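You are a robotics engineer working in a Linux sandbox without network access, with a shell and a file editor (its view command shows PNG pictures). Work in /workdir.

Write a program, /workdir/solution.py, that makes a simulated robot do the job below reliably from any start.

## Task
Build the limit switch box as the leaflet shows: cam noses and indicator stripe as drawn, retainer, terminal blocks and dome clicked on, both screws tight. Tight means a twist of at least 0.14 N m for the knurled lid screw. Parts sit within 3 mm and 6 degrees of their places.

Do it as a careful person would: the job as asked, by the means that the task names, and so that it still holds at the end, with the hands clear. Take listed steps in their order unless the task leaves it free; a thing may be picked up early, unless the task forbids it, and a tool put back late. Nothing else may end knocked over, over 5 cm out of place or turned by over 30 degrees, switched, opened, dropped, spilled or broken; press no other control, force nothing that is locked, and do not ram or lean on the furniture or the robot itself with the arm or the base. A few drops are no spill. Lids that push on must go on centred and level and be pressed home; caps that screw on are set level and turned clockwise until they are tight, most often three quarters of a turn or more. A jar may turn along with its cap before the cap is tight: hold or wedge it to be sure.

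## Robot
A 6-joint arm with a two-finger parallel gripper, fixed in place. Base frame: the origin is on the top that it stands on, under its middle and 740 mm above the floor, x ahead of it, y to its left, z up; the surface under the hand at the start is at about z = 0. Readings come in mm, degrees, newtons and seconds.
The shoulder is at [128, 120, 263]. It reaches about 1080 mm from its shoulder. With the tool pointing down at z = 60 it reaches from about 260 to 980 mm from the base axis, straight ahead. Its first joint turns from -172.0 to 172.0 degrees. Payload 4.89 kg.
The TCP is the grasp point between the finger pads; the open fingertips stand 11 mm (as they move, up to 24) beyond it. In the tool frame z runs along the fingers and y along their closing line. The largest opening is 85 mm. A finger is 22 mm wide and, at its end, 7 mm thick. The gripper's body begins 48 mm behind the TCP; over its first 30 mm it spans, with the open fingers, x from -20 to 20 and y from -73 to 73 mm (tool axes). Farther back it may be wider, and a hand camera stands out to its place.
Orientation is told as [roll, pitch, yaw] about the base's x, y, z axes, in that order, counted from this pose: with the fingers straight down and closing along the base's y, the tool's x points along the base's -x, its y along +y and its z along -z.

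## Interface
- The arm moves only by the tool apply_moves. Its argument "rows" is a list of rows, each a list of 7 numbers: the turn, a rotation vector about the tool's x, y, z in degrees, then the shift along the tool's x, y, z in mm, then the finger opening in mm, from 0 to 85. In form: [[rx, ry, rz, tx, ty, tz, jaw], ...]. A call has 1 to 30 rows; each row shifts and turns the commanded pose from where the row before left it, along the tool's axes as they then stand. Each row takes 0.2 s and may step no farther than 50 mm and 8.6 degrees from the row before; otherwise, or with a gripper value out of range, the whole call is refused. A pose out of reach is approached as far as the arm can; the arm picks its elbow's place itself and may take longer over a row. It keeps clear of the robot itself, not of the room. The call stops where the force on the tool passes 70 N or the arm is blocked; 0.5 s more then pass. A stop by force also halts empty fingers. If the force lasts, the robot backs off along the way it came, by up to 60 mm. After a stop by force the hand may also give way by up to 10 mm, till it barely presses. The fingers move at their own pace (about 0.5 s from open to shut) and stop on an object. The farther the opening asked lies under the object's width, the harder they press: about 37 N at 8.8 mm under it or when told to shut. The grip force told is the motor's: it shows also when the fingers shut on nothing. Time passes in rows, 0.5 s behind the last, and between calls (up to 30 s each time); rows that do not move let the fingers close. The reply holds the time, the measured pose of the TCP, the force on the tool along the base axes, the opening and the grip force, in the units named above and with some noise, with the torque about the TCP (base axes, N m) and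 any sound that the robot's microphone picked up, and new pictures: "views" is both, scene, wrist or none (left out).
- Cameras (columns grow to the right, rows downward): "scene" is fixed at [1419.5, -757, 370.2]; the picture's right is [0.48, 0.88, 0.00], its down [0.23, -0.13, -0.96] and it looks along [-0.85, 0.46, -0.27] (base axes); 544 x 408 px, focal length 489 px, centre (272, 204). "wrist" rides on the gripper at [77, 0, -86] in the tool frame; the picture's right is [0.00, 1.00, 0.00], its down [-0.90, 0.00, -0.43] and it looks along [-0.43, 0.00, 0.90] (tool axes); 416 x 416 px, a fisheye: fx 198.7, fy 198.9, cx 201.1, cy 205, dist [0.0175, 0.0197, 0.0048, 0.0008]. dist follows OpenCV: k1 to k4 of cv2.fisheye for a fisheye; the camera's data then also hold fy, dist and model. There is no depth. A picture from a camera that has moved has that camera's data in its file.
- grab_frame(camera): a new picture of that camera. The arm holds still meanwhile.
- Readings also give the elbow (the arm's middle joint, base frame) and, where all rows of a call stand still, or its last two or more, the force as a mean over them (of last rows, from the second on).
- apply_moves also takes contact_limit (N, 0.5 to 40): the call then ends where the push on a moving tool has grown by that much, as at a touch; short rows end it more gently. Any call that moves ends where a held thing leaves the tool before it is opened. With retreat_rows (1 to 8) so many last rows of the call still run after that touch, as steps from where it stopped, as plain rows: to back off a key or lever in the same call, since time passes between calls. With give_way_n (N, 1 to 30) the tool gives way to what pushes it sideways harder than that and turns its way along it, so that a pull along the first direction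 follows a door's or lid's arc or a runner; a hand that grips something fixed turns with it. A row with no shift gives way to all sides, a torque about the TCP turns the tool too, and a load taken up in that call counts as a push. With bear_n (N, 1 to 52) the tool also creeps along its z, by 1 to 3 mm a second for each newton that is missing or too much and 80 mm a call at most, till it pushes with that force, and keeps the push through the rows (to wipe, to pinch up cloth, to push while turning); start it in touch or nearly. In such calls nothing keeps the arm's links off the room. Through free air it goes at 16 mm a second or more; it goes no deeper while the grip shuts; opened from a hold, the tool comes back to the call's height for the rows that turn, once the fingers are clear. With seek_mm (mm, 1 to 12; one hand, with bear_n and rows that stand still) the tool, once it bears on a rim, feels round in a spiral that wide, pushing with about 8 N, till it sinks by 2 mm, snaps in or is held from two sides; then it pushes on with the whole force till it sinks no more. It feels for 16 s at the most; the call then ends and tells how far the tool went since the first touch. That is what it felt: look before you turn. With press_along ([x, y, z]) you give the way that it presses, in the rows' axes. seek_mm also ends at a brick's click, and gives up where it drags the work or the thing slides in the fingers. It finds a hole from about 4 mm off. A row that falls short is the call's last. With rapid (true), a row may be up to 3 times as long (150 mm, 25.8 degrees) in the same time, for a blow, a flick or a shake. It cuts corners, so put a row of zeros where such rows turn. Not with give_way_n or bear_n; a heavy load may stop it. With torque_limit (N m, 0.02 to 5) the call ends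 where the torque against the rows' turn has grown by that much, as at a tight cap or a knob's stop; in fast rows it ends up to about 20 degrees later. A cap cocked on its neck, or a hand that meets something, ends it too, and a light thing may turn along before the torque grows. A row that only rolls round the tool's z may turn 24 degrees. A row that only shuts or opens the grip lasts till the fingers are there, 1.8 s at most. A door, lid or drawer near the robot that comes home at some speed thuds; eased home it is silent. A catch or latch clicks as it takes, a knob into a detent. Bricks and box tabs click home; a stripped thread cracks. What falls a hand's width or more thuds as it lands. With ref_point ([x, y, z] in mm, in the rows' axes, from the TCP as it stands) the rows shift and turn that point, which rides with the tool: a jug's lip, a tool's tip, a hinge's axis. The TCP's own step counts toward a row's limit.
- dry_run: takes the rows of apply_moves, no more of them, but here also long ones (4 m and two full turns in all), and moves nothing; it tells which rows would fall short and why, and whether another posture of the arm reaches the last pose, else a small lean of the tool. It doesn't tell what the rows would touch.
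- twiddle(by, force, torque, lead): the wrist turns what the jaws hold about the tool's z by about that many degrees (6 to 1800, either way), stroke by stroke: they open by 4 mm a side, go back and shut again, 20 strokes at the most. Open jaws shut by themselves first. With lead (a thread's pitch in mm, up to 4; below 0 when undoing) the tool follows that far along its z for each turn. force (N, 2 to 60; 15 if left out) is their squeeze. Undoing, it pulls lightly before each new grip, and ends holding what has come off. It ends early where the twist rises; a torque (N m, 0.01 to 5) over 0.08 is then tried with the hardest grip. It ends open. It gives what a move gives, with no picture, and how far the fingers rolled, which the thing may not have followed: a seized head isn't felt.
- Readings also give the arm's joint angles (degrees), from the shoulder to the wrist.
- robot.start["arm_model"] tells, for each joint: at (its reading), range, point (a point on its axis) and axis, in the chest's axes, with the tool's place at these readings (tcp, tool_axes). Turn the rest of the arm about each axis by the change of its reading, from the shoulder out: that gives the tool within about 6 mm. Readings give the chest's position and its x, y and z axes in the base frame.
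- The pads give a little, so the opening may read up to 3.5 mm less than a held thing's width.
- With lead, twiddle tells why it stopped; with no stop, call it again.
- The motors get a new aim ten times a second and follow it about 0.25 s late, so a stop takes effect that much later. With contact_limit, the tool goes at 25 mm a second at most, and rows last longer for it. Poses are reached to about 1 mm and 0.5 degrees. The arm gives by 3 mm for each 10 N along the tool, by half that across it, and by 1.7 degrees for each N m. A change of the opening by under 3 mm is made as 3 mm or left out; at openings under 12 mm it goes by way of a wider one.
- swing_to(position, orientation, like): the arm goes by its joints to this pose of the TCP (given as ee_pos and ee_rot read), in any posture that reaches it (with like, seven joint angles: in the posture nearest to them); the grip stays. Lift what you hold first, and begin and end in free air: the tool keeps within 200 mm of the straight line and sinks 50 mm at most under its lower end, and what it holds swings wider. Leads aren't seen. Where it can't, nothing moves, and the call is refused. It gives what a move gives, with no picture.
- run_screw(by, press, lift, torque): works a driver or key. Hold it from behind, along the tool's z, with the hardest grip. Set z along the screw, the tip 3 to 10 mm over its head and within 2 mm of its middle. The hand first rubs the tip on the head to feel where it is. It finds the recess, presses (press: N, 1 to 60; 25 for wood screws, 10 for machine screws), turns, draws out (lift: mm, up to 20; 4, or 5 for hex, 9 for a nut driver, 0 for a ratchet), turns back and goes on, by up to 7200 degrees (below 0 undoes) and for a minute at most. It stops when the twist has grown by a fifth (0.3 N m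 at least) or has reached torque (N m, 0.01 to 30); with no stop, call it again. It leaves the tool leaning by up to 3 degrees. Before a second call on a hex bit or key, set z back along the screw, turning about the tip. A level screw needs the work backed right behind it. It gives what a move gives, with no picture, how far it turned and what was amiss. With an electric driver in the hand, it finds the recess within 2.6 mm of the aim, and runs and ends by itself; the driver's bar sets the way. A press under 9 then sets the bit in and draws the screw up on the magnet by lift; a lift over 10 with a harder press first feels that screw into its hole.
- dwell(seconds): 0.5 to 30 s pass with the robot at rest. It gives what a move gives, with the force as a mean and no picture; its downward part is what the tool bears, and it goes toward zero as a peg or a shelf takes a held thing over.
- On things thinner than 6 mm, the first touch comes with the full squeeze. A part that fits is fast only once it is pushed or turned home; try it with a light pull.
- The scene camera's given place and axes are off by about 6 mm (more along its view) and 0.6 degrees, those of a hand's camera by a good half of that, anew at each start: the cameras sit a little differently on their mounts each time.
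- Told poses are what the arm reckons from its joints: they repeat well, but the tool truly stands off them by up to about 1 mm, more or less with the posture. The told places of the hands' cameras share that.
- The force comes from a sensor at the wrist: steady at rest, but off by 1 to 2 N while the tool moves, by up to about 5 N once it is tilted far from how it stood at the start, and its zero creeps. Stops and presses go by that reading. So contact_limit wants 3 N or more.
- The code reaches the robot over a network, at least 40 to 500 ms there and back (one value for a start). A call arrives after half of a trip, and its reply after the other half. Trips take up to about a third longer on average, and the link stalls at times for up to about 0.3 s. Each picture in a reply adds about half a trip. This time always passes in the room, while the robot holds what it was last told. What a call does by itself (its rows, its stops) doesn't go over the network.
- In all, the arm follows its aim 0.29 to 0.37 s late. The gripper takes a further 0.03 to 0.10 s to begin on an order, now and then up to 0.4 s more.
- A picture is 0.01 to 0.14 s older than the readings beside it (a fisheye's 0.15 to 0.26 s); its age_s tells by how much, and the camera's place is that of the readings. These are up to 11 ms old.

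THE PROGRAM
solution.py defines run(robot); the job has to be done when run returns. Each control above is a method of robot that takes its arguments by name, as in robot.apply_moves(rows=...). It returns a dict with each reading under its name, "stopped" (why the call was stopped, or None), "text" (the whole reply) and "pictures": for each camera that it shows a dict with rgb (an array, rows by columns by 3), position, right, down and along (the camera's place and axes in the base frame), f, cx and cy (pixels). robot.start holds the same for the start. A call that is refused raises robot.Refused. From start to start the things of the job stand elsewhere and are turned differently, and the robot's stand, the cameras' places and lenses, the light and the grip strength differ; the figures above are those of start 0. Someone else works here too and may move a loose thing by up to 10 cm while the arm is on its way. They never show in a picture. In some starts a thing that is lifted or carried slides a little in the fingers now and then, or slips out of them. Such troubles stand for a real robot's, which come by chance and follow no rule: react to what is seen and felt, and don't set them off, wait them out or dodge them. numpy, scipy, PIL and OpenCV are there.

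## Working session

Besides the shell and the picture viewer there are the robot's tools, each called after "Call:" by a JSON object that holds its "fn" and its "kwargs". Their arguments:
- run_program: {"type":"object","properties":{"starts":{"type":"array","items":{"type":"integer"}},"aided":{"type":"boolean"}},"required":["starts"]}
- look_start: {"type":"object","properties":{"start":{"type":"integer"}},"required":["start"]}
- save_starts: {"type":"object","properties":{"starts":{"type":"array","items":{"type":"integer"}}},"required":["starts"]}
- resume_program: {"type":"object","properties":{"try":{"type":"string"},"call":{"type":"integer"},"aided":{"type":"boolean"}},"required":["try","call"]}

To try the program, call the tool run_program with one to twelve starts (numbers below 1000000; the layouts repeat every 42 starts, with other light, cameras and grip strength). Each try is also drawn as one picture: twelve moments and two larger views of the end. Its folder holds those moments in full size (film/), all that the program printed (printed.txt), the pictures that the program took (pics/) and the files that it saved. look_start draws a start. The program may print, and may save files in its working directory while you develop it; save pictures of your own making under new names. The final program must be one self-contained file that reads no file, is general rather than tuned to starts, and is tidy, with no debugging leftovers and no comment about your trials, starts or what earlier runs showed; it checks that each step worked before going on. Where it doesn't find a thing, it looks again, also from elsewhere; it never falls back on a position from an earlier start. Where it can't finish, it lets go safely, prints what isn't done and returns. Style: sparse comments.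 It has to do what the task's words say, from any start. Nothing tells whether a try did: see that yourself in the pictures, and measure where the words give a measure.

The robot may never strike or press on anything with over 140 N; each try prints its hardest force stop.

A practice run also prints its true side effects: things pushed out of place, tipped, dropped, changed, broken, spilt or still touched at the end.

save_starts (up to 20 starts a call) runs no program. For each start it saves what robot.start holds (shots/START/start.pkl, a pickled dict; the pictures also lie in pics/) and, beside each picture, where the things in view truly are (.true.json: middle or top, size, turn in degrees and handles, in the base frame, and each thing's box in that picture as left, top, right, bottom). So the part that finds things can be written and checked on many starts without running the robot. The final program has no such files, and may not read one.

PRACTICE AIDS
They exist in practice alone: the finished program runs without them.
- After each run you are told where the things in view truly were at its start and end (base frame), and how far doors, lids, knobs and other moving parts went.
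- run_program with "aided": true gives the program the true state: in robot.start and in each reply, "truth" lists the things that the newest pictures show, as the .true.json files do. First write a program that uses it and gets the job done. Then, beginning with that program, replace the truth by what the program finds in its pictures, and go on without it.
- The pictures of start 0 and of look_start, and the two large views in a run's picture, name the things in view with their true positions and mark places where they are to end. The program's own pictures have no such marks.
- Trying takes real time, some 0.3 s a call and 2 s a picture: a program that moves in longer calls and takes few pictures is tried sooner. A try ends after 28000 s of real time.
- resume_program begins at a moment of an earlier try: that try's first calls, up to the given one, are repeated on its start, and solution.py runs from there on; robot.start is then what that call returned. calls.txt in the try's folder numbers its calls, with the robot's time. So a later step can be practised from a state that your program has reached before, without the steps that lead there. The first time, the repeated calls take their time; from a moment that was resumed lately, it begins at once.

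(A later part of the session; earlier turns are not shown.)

Call:
{"fn": "resume_program", "kwargs": {"try": "037_start1025", "call": 587, "aided": true}}

```text
start 1025: the program ran to its end; ended at 1442 s after 1 calls; force stops 0; side effects: switch screw is still touched; picture: runs/038_start1025/film.png
truly, at the start (base frame, mm): shaft bush middle [566.0, -573.0, 9.0], turned 132.0 degrees; cam shaft middle [715.0, -255.0, 51.0], turned 0.0 degrees; red cam middle [680.0, -370.0, 5.0], turned -25.0 degrees; cam spacer middle [853.0, -387.0, 5.0], turned 73.0 degrees; green cam middle [934.0, -287.0, 5.0], turned -42.0 degrees; microswitch middle [316.0, -483.0, 5.0], turned -45.0 degrees; microswitch middle [605.0, -488.0, 5.0], turned -27.0 degrees; switch insulator middle [187.0, -507.0, 4.0], turned 146.0 degrees; switch box lid middle [231.0, -303.0, 30.0], turned 159.0 degrees; indicator drum middle [762.0, -394.0, 8.0], turned 76.0 degrees; switch retainer middle [204.0, -560.0, 6.0], turned -21.0 degrees; grey terminal block middle [693.0, -507.0, 8.0], turned -163.0 degrees; blue terminal block middle [466.0, -246.0, 8.0], turned -29.0 degrees; yellow terminal block middle [747.0, -146.0, 8.0], turned 180.0 degrees; knurled lid screw middle [592.0, -237.0, 6.0], turned 28.0 degrees; knurled lid screw middle [799.0, -548.0, 6.0], turned -15.0 degrees
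truly, at the end (base frame, mm): cam shaft middle [550.0, -370.0, 58.0], turned 0.0 degrees; switch box lid middle [550.0, -370.0, 64.0], turned 180.0 degrees; indicator drum middle [762.0, -394.0, 8.0], turned 76.0 degrees; knurled lid screw middle [477.0, -369.0, 104.0], turned 119.0 degrees; knurled lid screw middle [799.0, -548.0, 6.0], turned -15.0 degrees; clear dome middle [380.0, -302.0, 13.0], turned -98.0 degrees; limit switch box leaflet middle [618.0, -33.0, 133.0], turned 14.0 degrees
{'name': 'shaft bush', 'centre': [550.0, -370.0, 27.0], 'size': [21.0, 21.0, 18.0], 'yaw': -168.0, 'tilt': 0, 'foot_top_z': [18.0, 36.0]}
{'name': 'cam shaft', 'centre': [550.0, -370.0, 58.0], 'size': [10.0, 10.0, 93.0], 'yaw': 0.0, 'tilt': 0, 'foot_top_z': [11.0, 104.0]}
{'name': 'red cam', 'centre': [547.0, -371.0, 41.0], 'size': [28.0, 23.0, 9.0], 'yaw': 0.0, 'tilt': 0, 'foot_top_z': [36.0, 45.0]}
{'name': 'cam spacer', 'centre': [550.0, -371.0, 50.0], 'size': [21.0, 21.0, 9.0], 'yaw': 103.0, 'tilt': 0, 'foot_top_z': [45.0, 54.0]}
{'name': 'green cam', 'centre': [550.0, -373.0, 59.0], 'size': [23.0, 28.0, 9.0], 'yaw': -1.0, 'tilt': 0, 'foot_top_z': [54.0, 63.0]}
{'name': 'microswitch', 'centre': [513.0, -370.0, 58.0], 'size': [38.0, 34.0, 10.0], 'yaw': 0.0, 'tilt': 0, 'foot_top_z': [53.0, 63.0]}
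{'name': 'microswitch', 'centre': [513.0, -370.0, 40.0], 'size': [38.0, 34.0, 10.0], 'yaw': 0.0, 'tilt': 0, 'foot_top_z': [35.0, 45.0]}
{'name': 'switch insulator', 'centre': [510.0, -370.0, 49.0], 'size': [18.0, 34.0, 8.0], 'yaw': -180.0, 'tilt': 0, 'foot_top_z': [45.0, 53.0]}
{'name': 'switch box lid', 'centre': [550.0, -370.0, 64.0], 'size': [159.0, 88.0, 59.0], 'yaw': 180.0, 'tilt': 0, 'foot_top_z': [34.0, 93.0]}
{'name': 'indicator drum', 'centre': [762.0, -394.0, 8.0], 'size': [30.0, 30.0, 16.0], 'yaw': 76.0, 'tilt': 0, 'foot_top_z': [0.0, 16.0]}
{'name': 'switch retainer', 'centre': [510.0, -370.0, 69.0], 'size': [14.0, 34.0, 11.0], 'yaw': 0.0, 'tilt': 0, 'foot_top_z': [64.0, 75.0]}
{'name': 'grey terminal block', 'centre': [588.0, -348.0, 36.0], 'size': [24.0, 15.0, 22.0], 'yaw': 179.0, 'tilt': 0, 'foot_top_z': [25.0, 47.0]}
{'name': 'blue terminal block', 'centre': [588.0, -370.0, 36.0], 'size': [24.0, 15.0, 22.0], 'yaw': 0.0, 'tilt': 0, 'foot_top_z': [25.0, 47.0]}
{'name': 'yellow terminal block', 'centre': [588.0, -392.0, 36.0], 'size': [24.0, 15.0, 22.0], 'yaw': 0.0, 'tilt': 0, 'foot_top_z': [25.0, 47.0]}
{'name': 'knurled lid screw', 'centre': [477.0, -369.0, 104.0], 'size': [17.0, 17.0, 67.0], 'yaw': 119.0, 'tilt': 1, 'foot_top_z': [70.0, 138.0]}
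{'name': 'knurled lid screw', 'centre': [799.0, -548.0, 6.0], 'size': [17.0, 17.0, 67.0], 'yaw': -15.0, 'tilt': 84, 'foot_top_z': [-6.0, 19.0]}
```

```bash
cd /workdir; cp solution.py dev/probe.py; cp dev/final_a.py solution.py; md5sum solution.py
```

```text
15aa320813574b9fefcae20d394f5c88  solution.py
```

```bash
cd /workdir; md5sum solution.py dev/final_a.py; for s in 1020 1026; do echo $s; tail -14 runs/037_start$s/calls.txt | cut -c1-80; done
```

```text
15aa320813574b9fefcae20d394f5c88  solution.py
15aa320813574b9fefcae20d394f5c88  dev/final_a.py
1020
742 1920.0 s apply_moves
743 1922.9 s apply_moves
744 1924.6 s apply_moves
745 1925.4 s apply_moves
746 1932.1 s apply_moves
747 1933.1 s apply_moves
748 1934.4 s apply_moves
749 1936.1 s apply_moves
750 1938.0 s apply_moves
751 1938.8 s apply_moves
752 1942.3 s apply_moves
753 1942.5 s grab_frame
754 1947.6 s apply_moves
755 1947.7 s grab_frame
1026
849 2523.8 s grab_frame
850 2529.2 s apply_moves
851 2532.3 s apply_moves
852 2534.8 s apply_moves
853 2536.0 s apply_moves
854 2539.5 s apply_moves
855 2541.1 s apply_moves
856 2543.1 s apply_moves
857 2545.4 s apply_moves
858 2546.6 s apply_moves
859 2550.5 s apply_moves
860 2550.8 s grab_frame
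861 2556.2 s apply_moves
862 2556.6 s grab_frame
```

```bash
cd /workdir; cp dev/probe.py solution.py
```

```text
(no output)
```

Call:
{"fn": "resume_program", "kwargs": {"try": "037_start1020", "call": 753, "aided": true}}

```text
start 1020: the program ran to its end; ended at 1943 s after 1 calls; force stops 0; side effects: none; picture: runs/039_start1020/film.png
truly, at the start (base frame, mm): shaft bush middle [480.0, -513.0, 9.0], turned 4.0 degrees; cam shaft middle [665.0, -255.0, 51.0], turned 0.0 degrees; red cam middle [590.0, -216.0, 5.0], turned 35.0 degrees; cam spacer middle [659.0, -345.0, 5.0], turned -60.0 degrees; green cam middle [894.0, -379.0, 5.0], turned -17.0 degrees; microswitch middle [355.0, -436.0, 5.0], turned -159.0 degrees; microswitch middle [112.0, -276.0, 5.0], turned 74.0 degrees; switch insulator middle [144.0, -435.0, 4.0], turned 100.0 degrees; switch box lid middle [121.0, -537.0, 30.0], turned 17.0 degrees; indicator drum middle [848.0, -457.0, 8.0], turned 172.0 degrees; switch retainer middle [137.0, -364.0, 6.0], turned 37.0 degrees; grey terminal block middle [939.0, -565.0, 8.0], turned -87.0 degrees; blue terminal block middle [834.0, -140.0, 8.0], turned 174.0 degrees; yellow terminal block middle [830.0, -321.0, 8.0], turned -23.0 degrees; knurled lid screw middle [382.0, -243.0, 6.0], turned -24.0 degrees; knurled lid screw middle [584.0, -494.0, 6.0], turned -57.0 degrees
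truly, at the end (base frame, mm): switch box lid middle [500.0, -370.0, 64.0], turned 0.0 degrees; indicator drum middle [500.0, -371.0, 101.0], turned -180.0 degrees; knurled lid screw middle [572.0, -370.0, 59.0], turned 38.0 degrees; knurled lid screw middle [428.0, -370.0, 59.0], turned 116.0 degrees; clear dome middle [500.0, -370.0, 102.0], turned -146.0 degrees; limit switch box leaflet middle [477.0, -32.0, 133.0], turned 0.0 degrees
{'name': 'shaft bush', 'centre': [500.0, -370.0, 27.0], 'size': [21.0, 21.0, 18.0], 'yaw': 62.0, 'tilt': 0, 'foot_top_z': [18.0, 36.0]}
{'name': 'cam shaft', 'centre': [500.0, -370.0, 58.0], 'size': [10.0, 10.0, 93.0], 'yaw': 0.0, 'tilt': 0, 'foot_top_z': [11.0, 104.0]}
{'name': 'cam spacer', 'centre': [500.0, -371.0, 50.0], 'size': [21.0, 21.0, 9.0], 'yaw': -14.0, 'tilt': 0, 'foot_top_z': [45.0, 54.0]}
{'name': 'green cam', 'centre': [500.0, -373.0, 59.0], 'size': [23.0, 28.0, 9.0], 'yaw': 0.0, 'tilt': 0, 'foot_top_z': [54.0, 63.0]}
{'name': 'microswitch', 'centre': [463.0, -370.0, 40.0], 'size': [38.0, 34.0, 10.0], 'yaw': 0.0, 'tilt': 0, 'foot_top_z': [35.0, 45.0]}
{'name': 'microswitch', 'centre': [463.0, -370.0, 58.0], 'size': [38.0, 34.0, 10.0], 'yaw': -1.0, 'tilt': 0, 'foot_top_z': [53.0, 63.0]}
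{'name': 'switch insulator', 'centre': [460.0, -370.0, 49.0], 'size': [18.0, 34.0, 8.0], 'yaw': -180.0, 'tilt': 0, 'foot_top_z': [45.0, 53.0]}
{'name': 'switch box lid', 'centre': [500.0, -370.0, 64.0], 'size': [159.0, 88.0, 59.0], 'yaw': 0.0, 'tilt': 0, 'foot_top_z': [34.0, 93.0]}
{'name': 'indicator drum', 'centre': [500.0, -371.0, 101.0], 'size': [30.0, 30.0, 16.0], 'yaw': -180.0, 'tilt': 0, 'foot_top_z': [93.0, 109.0]}
{'name': 'switch retainer', 'centre': [460.0, -370.0, 69.0], 'size': [14.0, 34.0, 11.0], 'yaw': -179.0, 'tilt': 0, 'foot_top_z': [64.0, 75.0]}
{'name': 'grey terminal block', 'centre': [538.0, -348.0, 36.0], 'size': [24.0, 15.0, 22.0], 'yaw': -180.0, 'tilt': 0, 'foot_top_z': [25.0, 47.0]}
{'name': 'blue terminal block', 'centre': [538.0, -370.0, 36.0], 'size': [24.0, 15.0, 22.0], 'yaw': -179.0, 'tilt': 0, 'foot_top_z': [25.0, 47.0]}
{'name': 'yellow terminal block', 'centre': [538.0, -392.0, 36.0], 'size': [24.0, 15.0, 22.0], 'yaw': -180.0, 'tilt': 0, 'foot_top_z': [25.0, 47.0]}
{'name': 'knurled lid screw', 'centre': [572.0, -370.0, 59.0], 'size': [17.0, 17.0, 67.0], 'yaw': 38.0, 'tilt': 0, 'foot_top_z': [25.0, 92.0]}
{'name': 'knurled lid screw', 'centre': [428.0, -370.0, 59.0], 'size': [17.0, 17.0, 67.0], 'yaw': 116.0, 'tilt': 0, 'foot_top_z': [25.0, 92.0]}
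{'name': 'clear dome', 'centre': [500.0, -370.0, 102.0], 'size': [41.0, 41.0, 26.0], 'yaw': -146.0, 'tilt': 0, 'foot_top_z': [89.0, 115.0]}
```

Call:
{"fn": "resume_program", "kwargs": {"try": "037_start1026", "call": 860, "aided": true}}

```text
start 1026: the program ran to its end; ended at 2552 s after 1 calls; force stops 0; side effects: none; picture: runs/040_start1026/film.png
truly, at the start (base frame, mm): shaft bush middle [752.0, -375.0, 9.0], turned 94.0 degrees; cam shaft middle [715.0, -205.0, 51.0], turned 0.0 degrees; red cam middle [626.0, -501.0, 5.0], turned -133.0 degrees; cam spacer middle [699.0, -310.0, 5.0], turned -81.0 degrees; green cam middle [698.0, -140.0, 5.0], turned -79.0 degrees; microswitch middle [81.0, -346.0, 5.0], turned -92.0 degrees; microswitch middle [408.0, -273.0, 5.0], turned -164.0 degrees; switch insulator middle [556.0, -184.0, 4.0], turned 162.0 degrees; switch box lid middle [199.0, -226.0, 30.0], turned -175.0 degrees; indicator drum middle [837.0, -487.0, 8.0], turned 78.0 degrees; switch retainer middle [155.0, -357.0, 6.0], turned -37.0 degrees; grey terminal block middle [625.0, -445.0, 8.0], turned 92.0 degrees; blue terminal block middle [462.0, -466.0, 8.0], turned 29.0 degrees; yellow terminal block middle [920.0, -313.0, 8.0], turned 133.0 degrees; knurled lid screw middle [877.0, -127.0, 6.0], turned 26.0 degrees; knurled lid screw middle [971.0, -144.0, 6.0], turned -82.0 degrees
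truly, at the end (base frame, mm): switch box lid middle [550.0, -320.0, 64.0], turned 180.0 degrees; indicator drum middle [551.0, -320.0, 101.0], turned 0.0 degrees; knurled lid screw middle [622.0, -320.0, 59.0], turned 89.0 degrees; knurled lid screw middle [478.0, -320.0, 59.0], turned 113.0 degrees; clear dome middle [550.0, -320.0, 102.0], turned -71.0 degrees; limit switch box leaflet middle [549.0, 14.0, 133.0], turned 1.0 degrees
{'name': 'shaft bush', 'centre': [550.0, -320.0, 27.0], 'size': [21.0, 21.0, 18.0], 'yaw': 141.0, 'tilt': 0, 'foot_top_z': [18.0, 36.0]}
{'name': 'cam shaft', 'centre': [550.0, -320.0, 58.0], 'size': [10.0, 10.0, 93.0], 'yaw': 0.0, 'tilt': 0, 'foot_top_z': [11.0, 104.0]}
{'name': 'red cam', 'centre': [548.0, -321.0, 41.0], 'size': [28.0, 23.0, 9.0], 'yaw': 0.0, 'tilt': 0, 'foot_top_z': [36.0, 45.0]}
{'name': 'cam spacer', 'centre': [550.0, -321.0, 50.0], 'size': [21.0, 21.0, 9.0], 'yaw': -50.0, 'tilt': 0, 'foot_top_z': [45.0, 54.0]}
{'name': 'green cam', 'centre': [551.0, -323.0, 59.0], 'size': [23.0, 28.0, 9.0], 'yaw': 0.0, 'tilt': 0, 'foot_top_z': [54.0, 63.0]}
{'name': 'microswitch', 'centre': [513.0, -320.0, 58.0], 'size': [38.0, 34.0, 10.0], 'yaw': 0.0, 'tilt': 0, 'foot_top_z': [53.0, 63.0]}
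{'name': 'microswitch', 'centre': [513.0, -320.0, 40.0], 'size': [38.0, 34.0, 10.0], 'yaw': 0.0, 'tilt': 0, 'foot_top_z': [35.0, 45.0]}
{'name': 'switch insulator', 'centre': [510.0, -320.0, 49.0], 'size': [18.0, 34.0, 8.0], 'yaw': -180.0, 'tilt': 0, 'foot_top_z': [45.0, 53.0]}
{'name': 'switch box lid', 'centre': [550.0, -320.0, 64.0], 'size': [159.0, 88.0, 59.0], 'yaw': 180.0, 'tilt': 0, 'foot_top_z': [34.0, 93.0]}
{'name': 'indicator drum', 'centre': [551.0, -320.0, 101.0], 'size': [30.0, 30.0, 16.0], 'yaw': 0.0, 'tilt': 0, 'foot_top_z': [93.0, 109.0]}
{'name': 'switch retainer', 'centre': [510.0, -320.0, 69.0], 'size': [14.0, 34.0, 11.0], 'yaw': 0.0, 'tilt': 0, 'foot_top_z': [64.0, 75.0]}
{'name': 'grey terminal block', 'centre': [588.0, -298.0, 36.0], 'size': [24.0, 15.0, 22.0], 'yaw': 178.0, 'tilt': 0, 'foot_top_z': [25.0, 47.0]}
{'name': 'blue terminal block', 'centre': [588.0, -320.0, 36.0], 'size': [24.0, 15.0, 22.0], 'yaw': -180.0, 'tilt': 0, 'foot_top_z': [25.0, 47.0]}
{'name': 'yellow terminal block', 'centre': [588.0, -342.0, 36.0], 'size': [24.0, 15.0, 22.0], 'yaw': -180.0, 'tilt': 0, 'foot_top_z': [25.0, 47.0]}
{'name': 'knurled lid screw', 'centre': [622.0, -320.0, 59.0], 'size': [17.0, 17.0, 67.0], 'yaw': 89.0, 'tilt': 0, 'foot_top_z': [25.0, 92.0]}
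{'name': 'knurled lid screw', 'centre': [478.0, -320.0, 59.0], 'size': [17.0, 17.0, 67.0], 'yaw': 113.0, 'tilt': 0, 'foot_top_z': [25.0, 92.0]}
```

```bash
cd /workdir; cp dev/final_a.py solution.py; md5sum solution.py
```

```text
15aa320813574b9fefcae20d394f5c88  solution.py
```

Call:
{"fn": "run_program", "kwargs": {"starts": [1032,1033,1034,1035,1036,1037,1038,1039,1040,1041,1042,1043]}}

```text
start 1032: the program ran to its end; ended at 1891 s after 616 calls; force stops 0; side effects: none; picture: runs/041_start1032/film.png
truly, at the start (base frame, mm): shaft bush middle [771.0, -360.0, 9.0], turned -85.0 degrees; cam shaft middle [785.0, -226.0, 51.0], turned -45.0 degrees; red cam middle [948.0, -368.0, 5.0], turned 18.0 degrees; cam spacer middle [731.0, -151.0, 5.0], turned -108.0 degrees; green cam middle [643.0, -368.0, 5.0], turned 131.0 degrees; microswitch middle [727.0, -274.0, 5.0], turned 6.0 degrees; microswitch middle [479.0, 117.0, 5.0], turned -121.0 degrees; switch insulator middle [514.0, -283.0, 4.0], turned 134.0 degrees; switch box lid middle [316.0, -169.0, 30.0], turned -29.0 degrees; indicator drum middle [711.0, -49.0, 8.0], turned -93.0 degrees; switch retainer middle [393.0, 80.0, 6.0], turned -64.0 degrees; grey terminal block middle [718.0, -401.0, 8.0], turned 34.0 degrees; blue terminal block middle [476.0, -391.0, 8.0], turned -144.0 degrees; yellow terminal block middle [680.0, -422.0, 8.0], turned -41.0 degrees; knurled lid screw middle [755.0, -466.0, 6.0], turned -117.0 degrees; knurled lid screw middle [521.0, -362.0, 6.0], turned 164.0 degrees
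truly, at the end (base frame, mm): switch box lid middle [587.0, -191.0, 64.0], turned -45.0 degrees; indicator drum middle [587.0, -191.0, 101.0], turned -46.0 degrees; knurled lid screw middle [536.0, -140.0, 59.0], turned 112.0 degrees; knurled lid screw middle [638.0, -242.0, 59.0], turned 128.0 degrees; clear dome middle [587.0, -191.0, 102.0], turned -166.0 degrees; limit switch box leaflet middle [877.0, 8.0, 133.0], turned -46.0 degrees
The limit switch box is built.

start 1033: the program ran to its end; ended at 1891 s after 715 calls; force stops 0; side effects: none; picture: runs/041_start1033/film.png
truly, at the start (base frame, mm): shaft bush middle [955.0, -193.0, 9.0], turned 20.0 degrees; cam shaft middle [785.0, -156.0, 51.0], turned -45.0 degrees; red cam middle [799.0, -94.0, 5.0], turned -40.0 degrees; cam spacer middle [737.0, -292.0, 5.0], turned 0.0 degrees; green cam middle [667.0, -32.0, 5.0], turned -8.0 degrees; microswitch middle [440.0, 38.0, 5.0], turned -28.0 degrees; microswitch middle [605.0, 61.0, 5.0], turned -22.0 degrees; switch insulator middle [275.0, 130.0, 4.0], turned -122.0 degrees; switch box lid middle [318.0, -54.0, 30.0], turned -38.0 degrees; indicator drum middle [599.0, -300.0, 8.0], turned 93.0 degrees; switch retainer middle [372.0, 162.0, 6.0], turned -66.0 degrees; grey terminal block middle [635.0, -258.0, 8.0], turned -34.0 degrees; blue terminal block middle [508.0, 17.0, 8.0], turned -81.0 degrees; yellow terminal block middle [652.0, -367.0, 8.0], turned -175.0 degrees; knurled lid screw middle [797.0, -231.0, 6.0], turned 103.0 degrees; knurled lid screw middle [705.0, -65.0, 6.0], turned -122.0 degrees
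truly, at the end (base frame, mm): switch box lid middle [587.0, -120.0, 64.0], turned -45.0 degrees; indicator drum middle [587.0, -120.0, 101.0], turned 135.0 degrees; knurled lid screw middle [536.0, -69.0, 59.0], turned 165.0 degrees; knurled lid screw middle [638.0, -171.0, 59.0], turned 128.0 degrees; clear dome middle [587.0, -120.0, 102.0], turned -172.0 degrees; limit switch box leaflet middle [837.0, 82.0, 133.0], turned -51.0 degrees
The limit switch box is built.

start 1034: the program ran to its end; ended at 2064 s after 707 calls; force stops 0; side effects: none; picture: runs/041_start1034/film.png
truly, at the start (base frame, mm): shaft bush middle [703.0, -590.0, 9.0], turned 140.0 degrees; cam shaft middle [715.0, -255.0, 51.0], turned 0.0 degrees; red cam middle [492.0, -454.0, 5.0], turned -83.0 degrees; cam spacer middle [830.0, -192.0, 5.0], turned -14.0 degrees; green cam middle [746.0, -365.0, 5.0], turned -76.0 degrees; microswitch middle [246.0, -238.0, 5.0], turned -21.0 degrees; microswitch middle [487.0, -543.0, 5.0], turned 11.0 degrees; switch insulator middle [385.0, -552.0, 4.0], turned -12.0 degrees; switch box lid middle [64.0, -388.0, 30.0], turned 92.0 degrees; indicator drum middle [888.0, -329.0, 8.0], turned 131.0 degrees; switch retainer middle [298.0, -515.0, 6.0], turned -34.0 degrees; grey terminal block middle [817.0, -467.0, 8.0], turned -180.0 degrees; blue terminal block middle [501.0, -242.0, 8.0], turned 133.0 degrees; yellow terminal block middle [724.0, -319.0, 8.0], turned 66.0 degrees; knurled lid screw middle [377.0, -223.0, 6.0], turned 73.0 degrees; knurled lid screw middle [579.0, -235.0, 6.0], turned 61.0 degrees
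truly, at the end (base frame, mm): switch box lid middle [550.0, -370.0, 64.0], turned -180.0 degrees; indicator drum middle [550.0, -371.0, 101.0], turned -180.0 degrees; knurled lid screw middle [478.0, -370.0, 59.0], turned 114.0 degrees; knurled lid screw middle [622.0, -370.0, 59.0], turned 84.0 degrees; clear dome middle [550.0, -370.0, 102.0], turned 59.0 degrees; limit switch box leaflet middle [501.0, -61.0, 133.0], turned 0.0 degrees
The limit switch box is built.

start 1035: the program ran to its end; ended at 2176 s after 791 calls; force stops 0; side effects: none; picture: runs/041_start1035/film.png
truly, at the start (base frame, mm): shaft bush middle [750.0, -333.0, 9.0], turned 167.0 degrees; cam shaft middle [665.0, -255.0, 51.0], turned 0.0 degrees; red cam middle [718.0, -493.0, 5.0], turned 29.0 degrees; cam spacer middle [850.0, -376.0, 5.0], turned 33.0 degrees; green cam middle [875.0, -226.0, 5.0], turned 144.0 degrees; microswitch middle [532.0, -548.0, 5.0], turned -110.0 degrees; microswitch middle [473.0, -466.0, 5.0], turned 10.0 degrees; switch insulator middle [119.0, -350.0, 4.0], turned 158.0 degrees; switch box lid middle [273.0, -358.0, 30.0], turned -164.0 degrees; indicator drum middle [867.0, -155.0, 8.0], turned 170.0 degrees; switch retainer middle [193.0, -488.0, 6.0], turned -2.0 degrees; grey terminal block middle [991.0, -398.0, 8.0], turned -140.0 degrees; blue terminal block middle [483.0, -211.0, 8.0], turned 84.0 degrees; yellow terminal block middle [962.0, -224.0, 8.0], turned -140.0 degrees; knurled lid screw middle [826.0, -313.0, 6.0], turned -9.0 degrees; knurled lid screw middle [702.0, -413.0, 6.0], turned -25.0 degrees
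truly, at the end (base frame, mm): switch box lid middle [500.0, -370.0, 64.0], turned 180.0 degrees; indicator drum middle [500.0, -370.0, 101.0], turned 179.0 degrees; knurled lid screw middle [572.0, -370.0, 59.0], turned 83.0 degrees; knurled lid screw middle [428.0, -370.0, 59.0], turned 101.0 degrees; clear dome middle [500.0, -370.0, 102.0], turned 114.0 degrees; limit switch box leaflet middle [569.0, -47.0, 133.0], turned -1.0 degrees
The limit switch box is built.

start 1036: the program ran to its end; ended at 2133 s after 728 calls; force stops 0; side effects: none; picture: runs/041_start1036/film.png
truly, at the start (base frame, mm): shaft bush middle [509.0, -492.0, 9.0], turned -152.0 degrees; cam shaft middle [715.0, -205.0, 51.0], turned 0.0 degrees; red cam middle [760.0, -560.0, 5.0], turned 171.0 degrees; cam spacer middle [558.0, -200.0, 5.0], turned 71.0 degrees; green cam middle [825.0, -357.0, 5.0], turned -122.0 degrees; microswitch middle [347.0, -149.0, 5.0], turned 121.0 degrees; microswitch middle [356.0, -336.0, 5.0], turned -67.0 degrees; switch insulator middle [316.0, -398.0, 4.0], turned -173.0 degrees; switch box lid middle [208.0, -244.0, 30.0], turned -176.0 degrees; indicator drum middle [825.0, -113.0, 8.0], turned -41.0 degrees; switch retainer middle [202.0, -482.0, 6.0], turned -1.0 degrees; grey terminal block middle [730.0, -293.0, 8.0], turned -83.0 degrees; blue terminal block middle [478.0, -442.0, 8.0], turned 157.0 degrees; yellow terminal block middle [881.0, -465.0, 8.0], turned 119.0 degrees; knurled lid screw middle [700.0, -440.0, 6.0], turned 78.0 degrees; knurled lid screw middle [912.0, -238.0, 6.0], turned 6.0 degrees
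truly, at the end (base frame, mm): switch box lid middle [550.0, -320.0, 64.0], turned 180.0 degrees; indicator drum middle [550.0, -321.0, 101.0], turned 0.0 degrees; knurled lid screw middle [478.0, -320.0, 59.0], turned 118.0 degrees; knurled lid screw middle [622.0, -320.0, 59.0], turned 148.0 degrees; clear dome middle [550.0, -320.0, 102.0], turned -127.0 degrees; limit switch box leaflet middle [497.0, 14.0, 133.0], turned 2.0 degrees
The limit switch box is built.

start 1037: the program ran to its end; ended at 2252 s after 788 calls; force stops 0; side effects: none; picture: runs/041_start1037/film.png
truly, at the start (base frame, mm): shaft bush middle [617.0, -344.0, 9.0], turned 53.0 degrees; cam shaft middle [615.0, -255.0, 51.0], turned 0.0 degrees; red cam middle [755.0, -357.0, 5.0], turned 95.0 degrees; cam spacer middle [813.0, -407.0, 5.0], turned -19.0 degrees; green cam middle [622.0, -472.0, 5.0], turned 34.0 degrees; microswitch middle [278.0, -415.0, 5.0], turned -170.0 degrees; microswitch middle [143.0, -465.0, 5.0], turned -121.0 degrees; switch insulator middle [84.0, -368.0, 4.0], turned -87.0 degrees; switch box lid middle [337.0, -665.0, 30.0], turned -7.0 degrees; indicator drum middle [443.0, -190.0, 8.0], turned -107.0 degrees; switch retainer middle [159.0, -395.0, 6.0], turned 21.0 degrees; grey terminal block middle [843.0, -320.0, 8.0], turned -16.0 degrees; blue terminal block middle [643.0, -406.0, 8.0], turned -147.0 degrees; yellow terminal block middle [671.0, -537.0, 8.0], turned 20.0 degrees; knurled lid screw middle [797.0, -236.0, 6.0], turned 19.0 degrees; knurled lid screw middle [742.0, -503.0, 6.0], turned 129.0 degrees
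truly, at the end (base frame, mm): switch box lid middle [450.0, -370.0, 64.0], turned 0.0 degrees; indicator drum middle [450.0, -371.0, 101.0], turned -179.0 degrees; knurled lid screw middle [522.0, -370.0, 59.0], turned 137.0 degrees; knurled lid screw middle [378.0, -370.0, 59.0], turned 118.0 degrees; clear dome middle [450.0, -370.0, 102.0], turned 82.0 degrees; limit switch box leaflet middle [474.0, -31.0, 133.0], turned 4.0 degrees
The limit switch box is built.

start 1038: the program ran to its end; ended at 2168 s after 823 calls; force stops 0; side effects: none; picture: runs/041_start1038/film.png
truly, at the start (base frame, mm): shaft bush middle [441.0, -474.0, 9.0], turned 103.0 degrees; cam shaft middle [565.0, -255.0, 51.0], turned 0.0 degrees; red cam middle [614.0, -508.0, 5.0], turned -11.0 degrees; cam spacer middle [288.0, -479.0, 5.0], turned 26.0 degrees; green cam middle [724.0, -165.0, 5.0], turned 145.0 degrees; microswitch middle [280.0, -299.0, 5.0], turned -91.0 degrees; microswitch middle [323.0, -536.0, 5.0], turned -23.0 degrees; switch insulator middle [200.0, -308.0, 4.0], turned 28.0 degrees; switch box lid middle [170.0, -403.0, 30.0], turned 3.0 degrees; indicator drum middle [695.0, -573.0, 8.0], turned -37.0 degrees; switch retainer middle [41.0, -476.0, 6.0], turned 15.0 degrees; grey terminal block middle [766.0, -607.0, 8.0], turned -9.0 degrees; blue terminal block middle [686.0, -117.0, 8.0], turned 163.0 degrees; yellow terminal block middle [627.0, -197.0, 8.0], turned -119.0 degrees; knurled lid screw middle [410.0, -276.0, 6.0], turned 97.0 degrees; knurled lid screw middle [616.0, -419.0, 6.0], turned 55.0 degrees
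truly, at the end (base frame, mm): switch box lid middle [400.0, -370.0, 64.0], turned 0.0 degrees; indicator drum middle [400.0, -370.0, 101.0], turned 0.0 degrees; knurled lid screw middle [472.0, -370.0, 59.0], turned 85.0 degrees; knurled lid screw middle [328.0, -370.0, 59.0], turned 116.0 degrees; clear dome middle [400.0, -370.0, 102.0], turned 81.0 degrees; limit switch box leaflet middle [424.0, -33.0, 133.0], turned -2.0 degrees
The limit switch box is built.

start 1039: the program ran to its end; ended at 1964 s after 651 calls; force stops 0; side effects: none; picture: runs/041_start1039/film.png
truly, at the start (base frame, mm): shaft bush middle [777.0, -468.0, 9.0], turned 53.0 degrees; cam shaft middle [715.0, -155.0, 51.0], turned 0.0 degrees; red cam middle [726.0, -411.0, 5.0], turned 26.0 degrees; cam spacer middle [941.0, -235.0, 5.0], turned -170.0 degrees; green cam middle [578.0, -443.0, 5.0], turned 16.0 degrees; microswitch middle [351.0, -321.0, 5.0], turned 12.0 degrees; microswitch middle [471.0, -459.0, 5.0], turned 169.0 degrees; switch insulator middle [161.0, -374.0, 4.0], turned 168.0 degrees; switch box lid middle [336.0, -184.0, 30.0], turned -66.0 degrees; indicator drum middle [830.0, -365.0, 8.0], turned -63.0 degrees; switch retainer middle [202.0, -364.0, 6.0], turned -18.0 degrees; grey terminal block middle [472.0, -373.0, 8.0], turned 170.0 degrees; blue terminal block middle [711.0, -471.0, 8.0], turned -6.0 degrees; yellow terminal block middle [730.0, -356.0, 8.0], turned -15.0 degrees; knurled lid screw middle [937.0, -353.0, 6.0], turned 144.0 degrees; knurled lid screw middle [545.0, -154.0, 6.0], turned 155.0 degrees
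truly, at the end (base frame, mm): switch box lid middle [550.0, -270.0, 64.0], turned 0.0 degrees; indicator drum middle [550.0, -270.0, 101.0], turned 0.0 degrees; knurled lid screw middle [478.0, -270.0, 59.0], turned 117.0 degrees; knurled lid screw middle [622.0, -270.0, 59.0], turned 85.0 degrees; clear dome middle [550.0, -270.0, 102.0], turned 24.0 degrees; limit switch box leaflet middle [562.0, 48.0, 133.0], turned 2.0 degrees
The limit switch box is built.

start 1040: the program ran to its end; ended at 1939 s after 742 calls; force stops 0; side effects: none; picture: runs/041_start1040/film.png
truly, at the start (base frame, mm): shaft bush middle [562.0, -528.0, 9.0], turned -96.0 degrees; cam shaft middle [665.0, -255.0, 51.0], turned 0.0 degrees; red cam middle [898.0, -479.0, 5.0], turned 169.0 degrees; cam spacer middle [594.0, -192.0, 5.0], turned 87.0 degrees; green cam middle [651.0, -449.0, 5.0], turned 92.0 degrees; microswitch middle [241.0, -298.0, 5.0], turned -175.0 degrees; microswitch middle [341.0, -217.0, 5.0], turned -10.0 degrees; switch insulator middle [114.0, -642.0, 4.0], turned 149.0 degrees; switch box lid middle [445.0, -584.0, 30.0], turned 46.0 degrees; indicator drum middle [764.0, -152.0, 8.0], turned -44.0 degrees; switch retainer middle [120.0, -360.0, 6.0], turned -8.0 degrees; grey terminal block middle [633.0, -319.0, 8.0], turned -115.0 degrees; blue terminal block middle [899.0, -382.0, 8.0], turned 117.0 degrees; yellow terminal block middle [490.0, -451.0, 8.0], turned -144.0 degrees; knurled lid screw middle [777.0, -502.0, 6.0], turned 47.0 degrees; knurled lid screw middle [797.0, -375.0, 6.0], turned -66.0 degrees
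truly, at the end (base frame, mm): switch box lid middle [500.0, -370.0, 64.0], turned 0.0 degrees; indicator drum middle [500.0, -371.0, 101.0], turned 0.0 degrees; knurled lid screw middle [428.0, -370.0, 59.0], turned 118.0 degrees; knurled lid screw middle [572.0, -370.0, 59.0], turned 82.0 degrees; clear dome middle [500.0, -370.0, 102.0], turned 48.0 degrees; limit switch box leaflet middle [469.0, -36.0, 133.0], turned -6.0 degrees
The limit switch box is built.

start 1041: the program ran to its end; ended at 1918 s after 722 calls; force stops 0; side effects: none; picture: runs/041_start1041/film.png
truly, at the start (base frame, mm): shaft bush middle [698.0, -277.0, 9.0], turned 60.0 degrees; cam shaft middle [715.0, -205.0, 51.0], turned 0.0 degrees; red cam middle [669.0, -466.0, 5.0], turned 105.0 degrees; cam spacer middle [751.0, -566.0, 5.0], turned 78.0 degrees; green cam middle [621.0, -472.0, 5.0], turned 65.0 degrees; microswitch middle [333.0, -559.0, 5.0], turned -148.0 degrees; microswitch middle [452.0, -192.0, 5.0], turned 176.0 degrees; switch insulator middle [304.0, -182.0, 4.0], turned 27.0 degrees; switch box lid middle [320.0, -340.0, 30.0], turned 114.0 degrees; indicator drum middle [816.0, -370.0, 8.0], turned -170.0 degrees; switch retainer middle [152.0, -302.0, 6.0], turned -11.0 degrees; grey terminal block middle [735.0, -506.0, 8.0], turned 72.0 degrees; blue terminal block middle [552.0, -436.0, 8.0], turned -105.0 degrees; yellow terminal block middle [809.0, -323.0, 8.0], turned -97.0 degrees; knurled lid screw middle [657.0, -336.0, 6.0], turned 94.0 degrees; knurled lid screw middle [709.0, -346.0, 6.0], turned -63.0 degrees
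truly, at the end (base frame, mm): switch box lid middle [550.0, -320.0, 64.0], turned 180.0 degrees; indicator drum middle [550.0, -320.0, 101.0], turned 180.0 degrees; knurled lid screw middle [478.0, -320.0, 59.0], turned 113.0 degrees; knurled lid screw middle [622.0, -320.0, 59.0], turned 28.0 degrees; clear dome middle [550.0, -320.0, 102.0], turned -27.0 degrees; limit switch box leaflet middle [583.0, -8.0, 133.0], turned 4.0 degrees
The limit switch box is built.

start 1042: the program ran to its end; ended at 2265 s after 857 calls; force stops 0; side effects: none; picture: runs/041_start1042/film.png
truly, at the start (base frame, mm): shaft bush middle [565.0, -491.0, 9.0], turned 49.0 degrees; cam shaft middle [665.0, -255.0, 51.0], turned 0.0 degrees; red cam middle [473.0, -299.0, 5.0], turned -150.0 degrees; cam spacer middle [647.0, -366.0, 5.0], turned -135.0 degrees; green cam middle [894.0, -409.0, 5.0], turned 97.0 degrees; microswitch middle [210.0, -302.0, 5.0], turned 165.0 degrees; microswitch middle [297.0, -631.0, 5.0], turned -13.0 degrees; switch insulator middle [323.0, -474.0, 4.0], turned 115.0 degrees; switch box lid middle [451.0, -595.0, 30.0], turned -72.0 degrees; indicator drum middle [454.0, -246.0, 8.0], turned 33.0 degrees; switch retainer middle [265.0, -556.0, 6.0], turned 27.0 degrees; grey terminal block middle [548.0, -583.0, 8.0], turned -175.0 degrees; blue terminal block middle [762.0, -87.0, 8.0], turned -85.0 degrees; yellow terminal block middle [644.0, -454.0, 8.0], turned 57.0 degrees; knurled lid screw middle [840.0, -562.0, 6.0], turned -107.0 degrees; knurled lid screw middle [693.0, -530.0, 6.0], turned -33.0 degrees
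truly, at the end (base frame, mm): switch box lid middle [500.0, -370.0, 64.0], turned 0.0 degrees; indicator drum middle [499.0, -369.0, 101.0], turned -1.0 degrees; knurled lid screw middle [428.0, -370.0, 59.0], turned 119.0 degrees; knurled lid screw middle [572.0, -370.0, 59.0], turned 84.0 degrees; clear dome middle [500.0, -370.0, 102.0], turned -108.0 degrees; limit switch box leaflet middle [371.0, -39.0, 133.0], turned 8.0 degrees
The limit switch box is built.

start 1043: the program ran to its end; ended at 1909 s after 707 calls; force stops 0; side effects: none; picture: runs/041_start1043/film.png
truly, at the start (base frame, mm): shaft bush middle [814.0, -205.0, 9.0], turned -8.0 degrees; cam shaft middle [615.0, -255.0, 51.0], turned 0.0 degrees; red cam middle [520.0, -513.0, 5.0], turned -90.0 degrees; cam spacer middle [420.0, -499.0, 5.0], turned 134.0 degrees; green cam middle [590.0, -412.0, 5.0], turned -119.0 degrees; microswitch middle [276.0, -690.0, 5.0], turned -54.0 degrees; microswitch middle [254.0, -534.0, 5.0], turned -143.0 degrees; switch insulator middle [293.0, -363.0, 4.0], turned 170.0 degrees; switch box lid middle [118.0, -262.0, 30.0], turned -23.0 degrees; indicator drum middle [730.0, -380.0, 8.0], turned 69.0 degrees; switch retainer middle [196.0, -458.0, 6.0], turned -1.0 degrees; grey terminal block middle [495.0, -244.0, 8.0], turned -161.0 degrees; blue terminal block middle [790.0, -337.0, 8.0], turned -157.0 degrees; yellow terminal block middle [634.0, -348.0, 8.0], turned 162.0 degrees; knurled lid screw middle [432.0, -225.0, 6.0], turned -71.0 degrees; knurled lid screw middle [733.0, -646.0, 6.0], turned 89.0 degrees
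truly, at the end (base frame, mm): switch box lid middle [450.0, -370.0, 64.0], turned 0.0 degrees; indicator drum middle [450.0, -370.0, 101.0], turned 0.0 degrees; knurled lid screw middle [378.0, -370.0, 59.0], turned 114.0 degrees; knurled lid screw middle [522.0, -370.0, 59.0], turned 87.0 degrees; clear dome middle [450.0, -370.0, 102.0], turned -8.0 degrees; limit switch box leaflet middle [492.0, -12.0, 133.0], turned 0.0 degrees
The limit switch box is built.
```

```bash
cd /workdir; md5sum solution.py
```

```text
15aa320813574b9fefcae20d394f5c88  solution.py
```

```bash
cd /workdir; md5sum solution.py dev/final_a.py; python3 dev/inside.py 041 1032:587,-191,-45 1033:587,-120,-45 1034:550,-370,0 1035:500,-370,0 1036:550,-320,0 1037:450,-370,0 1038:400,-370,0 1039:550,-270,0 1040:500,-370,0 1041:550,-320,0 1042:500,-370,0 1043:450,-370,0; grep -n "def twiddle" -A16 solution.py
```

```text
15aa320813574b9fefcae20d394f5c88  solution.py
15aa320813574b9fefcae20d394f5c88  dev/final_a.py
1032 ['492', '505'] red c 0.9mm -3° (0.76) | green 0.9mm -3° (0.73) | micro 0.5mm +0° (0.61) | retai 1.0mm -0° (0.68) | blue  0.3mm +1° (0.65) | yello 0.2mm +0° (0.71) | grey  1.0mm +0° (0.58)
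1033 ['562', '572'] red c 1.2mm -6° (0.59) | green 0.9mm -2° (0.65) | micro 1.2mm -1° (0.54) | retai 1.2mm +1° (0.69) | blue  0.6mm -1° (0.66) | yello 0.6mm +0° (0.74) | grey  1.3mm +1° (0.62)
1034 ['545', '532'] red c 2.6mm +15° (0.54) | green 1.1mm +3° (0.62) | micro 1.0mm +1° (0.58) | retai 0.5mm +1° (0.72) | blue  0.6mm +0° (0.70) | yello 0.8mm +1° (0.72) | grey  1.3mm +0° (0.63)
1035 ['582', '594'] red c 1.2mm -2° (0.56) | green 1.6mm -4° (0.63) | micro 1.1mm +1° (0.52) | retai 0.7mm -0° (0.71) | blue  0.5mm +2° (0.69) | yello 1.0mm +1° (0.72) | grey  0.7mm +2° (0.66)
1036 ['561', '563'] red c 1.8mm -7° (0.66) | green 1.6mm +2° (0.70) | micro 1.2mm +1° (0.59) | retai 0.8mm -1° (0.74) | blue  0.4mm +1° (0.73) | yello 0.2mm +1° (0.67) | grey  0.5mm +0° (0.59)
1037 ['534', '536'] red c 2.4mm -8° (0.59) | green 0.5mm -2° (0.58) | micro 1.4mm +2° (0.53) | retai 1.0mm +0° (0.71) | blue  0.3mm -0° (0.63) | yello 0.2mm +1° (0.56) | grey  0.6mm -1° (0.49)
1038 ['664', '666'] red c 1.8mm -5° (0.68) | green 0.5mm -2° (0.62) | micro 1.0mm -0° (0.57) | retai 1.0mm -0° (0.73) | blue  0.2mm +0° (0.72) | yello 0.0mm +1° (0.65) | grey  0.4mm +0° (0.66)
1039 ['476', '474'] red c 1.8mm -7° (0.57) | green 0.3mm -2° (0.65) | micro 0.9mm -0° (0.56) | retai 1.0mm -1° (0.73) | blue  0.3mm +1° (0.67) | yello 0.4mm -1° (0.70) | grey  1.6mm -0° (0.63)
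1040 ['601', '604'] red c 1.6mm -7° (0.57) | green 0.6mm -5° (0.59) | micro 2.4mm -0° (0.39) | retai 1.1mm -0° (0.75) | blue  0.4mm +1° (0.66) | yello 0.3mm +1° (0.62) | grey  0.6mm +1° (0.54)
1041 ['543', '556'] red c 1.7mm -4° (0.48) | green 2.6mm +1° (0.49) | micro 1.0mm +1° (0.51) | retai 1.0mm -0° (0.63) | blue  0.4mm +1° (0.67) | yello 0.5mm -0° (0.68) | grey  0.9mm -1° (0.51)
1042 ['627', '640'] red c 1.2mm -3° (0.50) | green 0.7mm -1° (0.58) | micro 1.0mm +2° (0.57) | retai 0.7mm -0° (0.72) | blue  0.5mm -0° (0.68) | yello 1.2mm -0° (0.68) | grey  1.2mm -0° (0.52)
1043 ['521', '523'] red c 1.6mm -3° (0.63) | green 1.5mm -2° (0.68) | micro 0.6mm +2° (0.56) | retai 1.1mm -1° (0.70) | blue  0.3mm +1° (0.71) | yello 0.2mm +0° (0.68) | grey  0.3mm +1° (0.59)
955:    def twiddle(self, angle):
956-        """Turns what is between the fingers clockwise; tells whether it ended by getting tight."""
957-        reply = self.read(self.robot.twiddle(by=angle, force=15, torque=TIGHT_TWIST, lead=THREAD_PITCH))
958-        self.lose_aim()
959-        self.jaw = self.opening
960-        return "rose to the torque" in reply["text"]
961-
962-    def look(self):
963-        picture = self.robot.grab_frame(camera="wrist")["pictures"]["wrist"]
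964-        told = frame(picture["position"])
965-        axes = np.column_stack([picture[key] for key in ("right", "down", "along")])
966-        told[:3, :3] = Rotation.from_matrix(axes).as_matrix()
967-        # The told camera and tool poses differ by a steady shift; the camera's is the later reading.
968-        tool = told @ inv(CAMERA)
969-        self.camera_offsets.append(tool[:3, 3] - self.pose[:3, 3])
970-        tool[:3, 3] -= np.median(self.camera_offsets[-25:], axis=0)
971-        return View(picture, tool, self.opening, self.mount)
```

View /workdir/v/a.jpg

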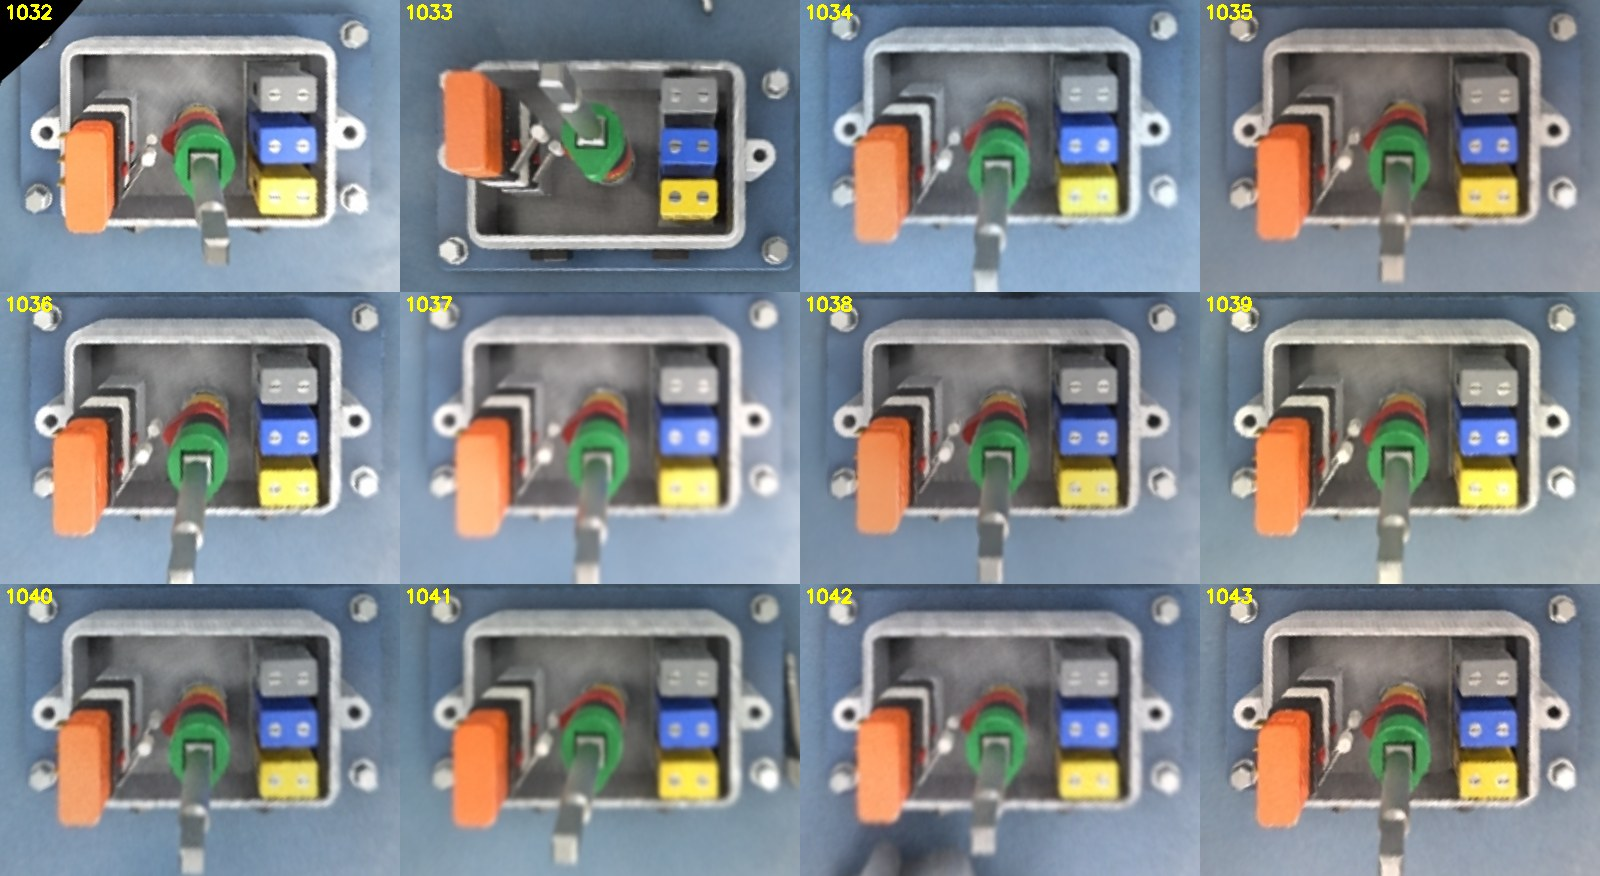

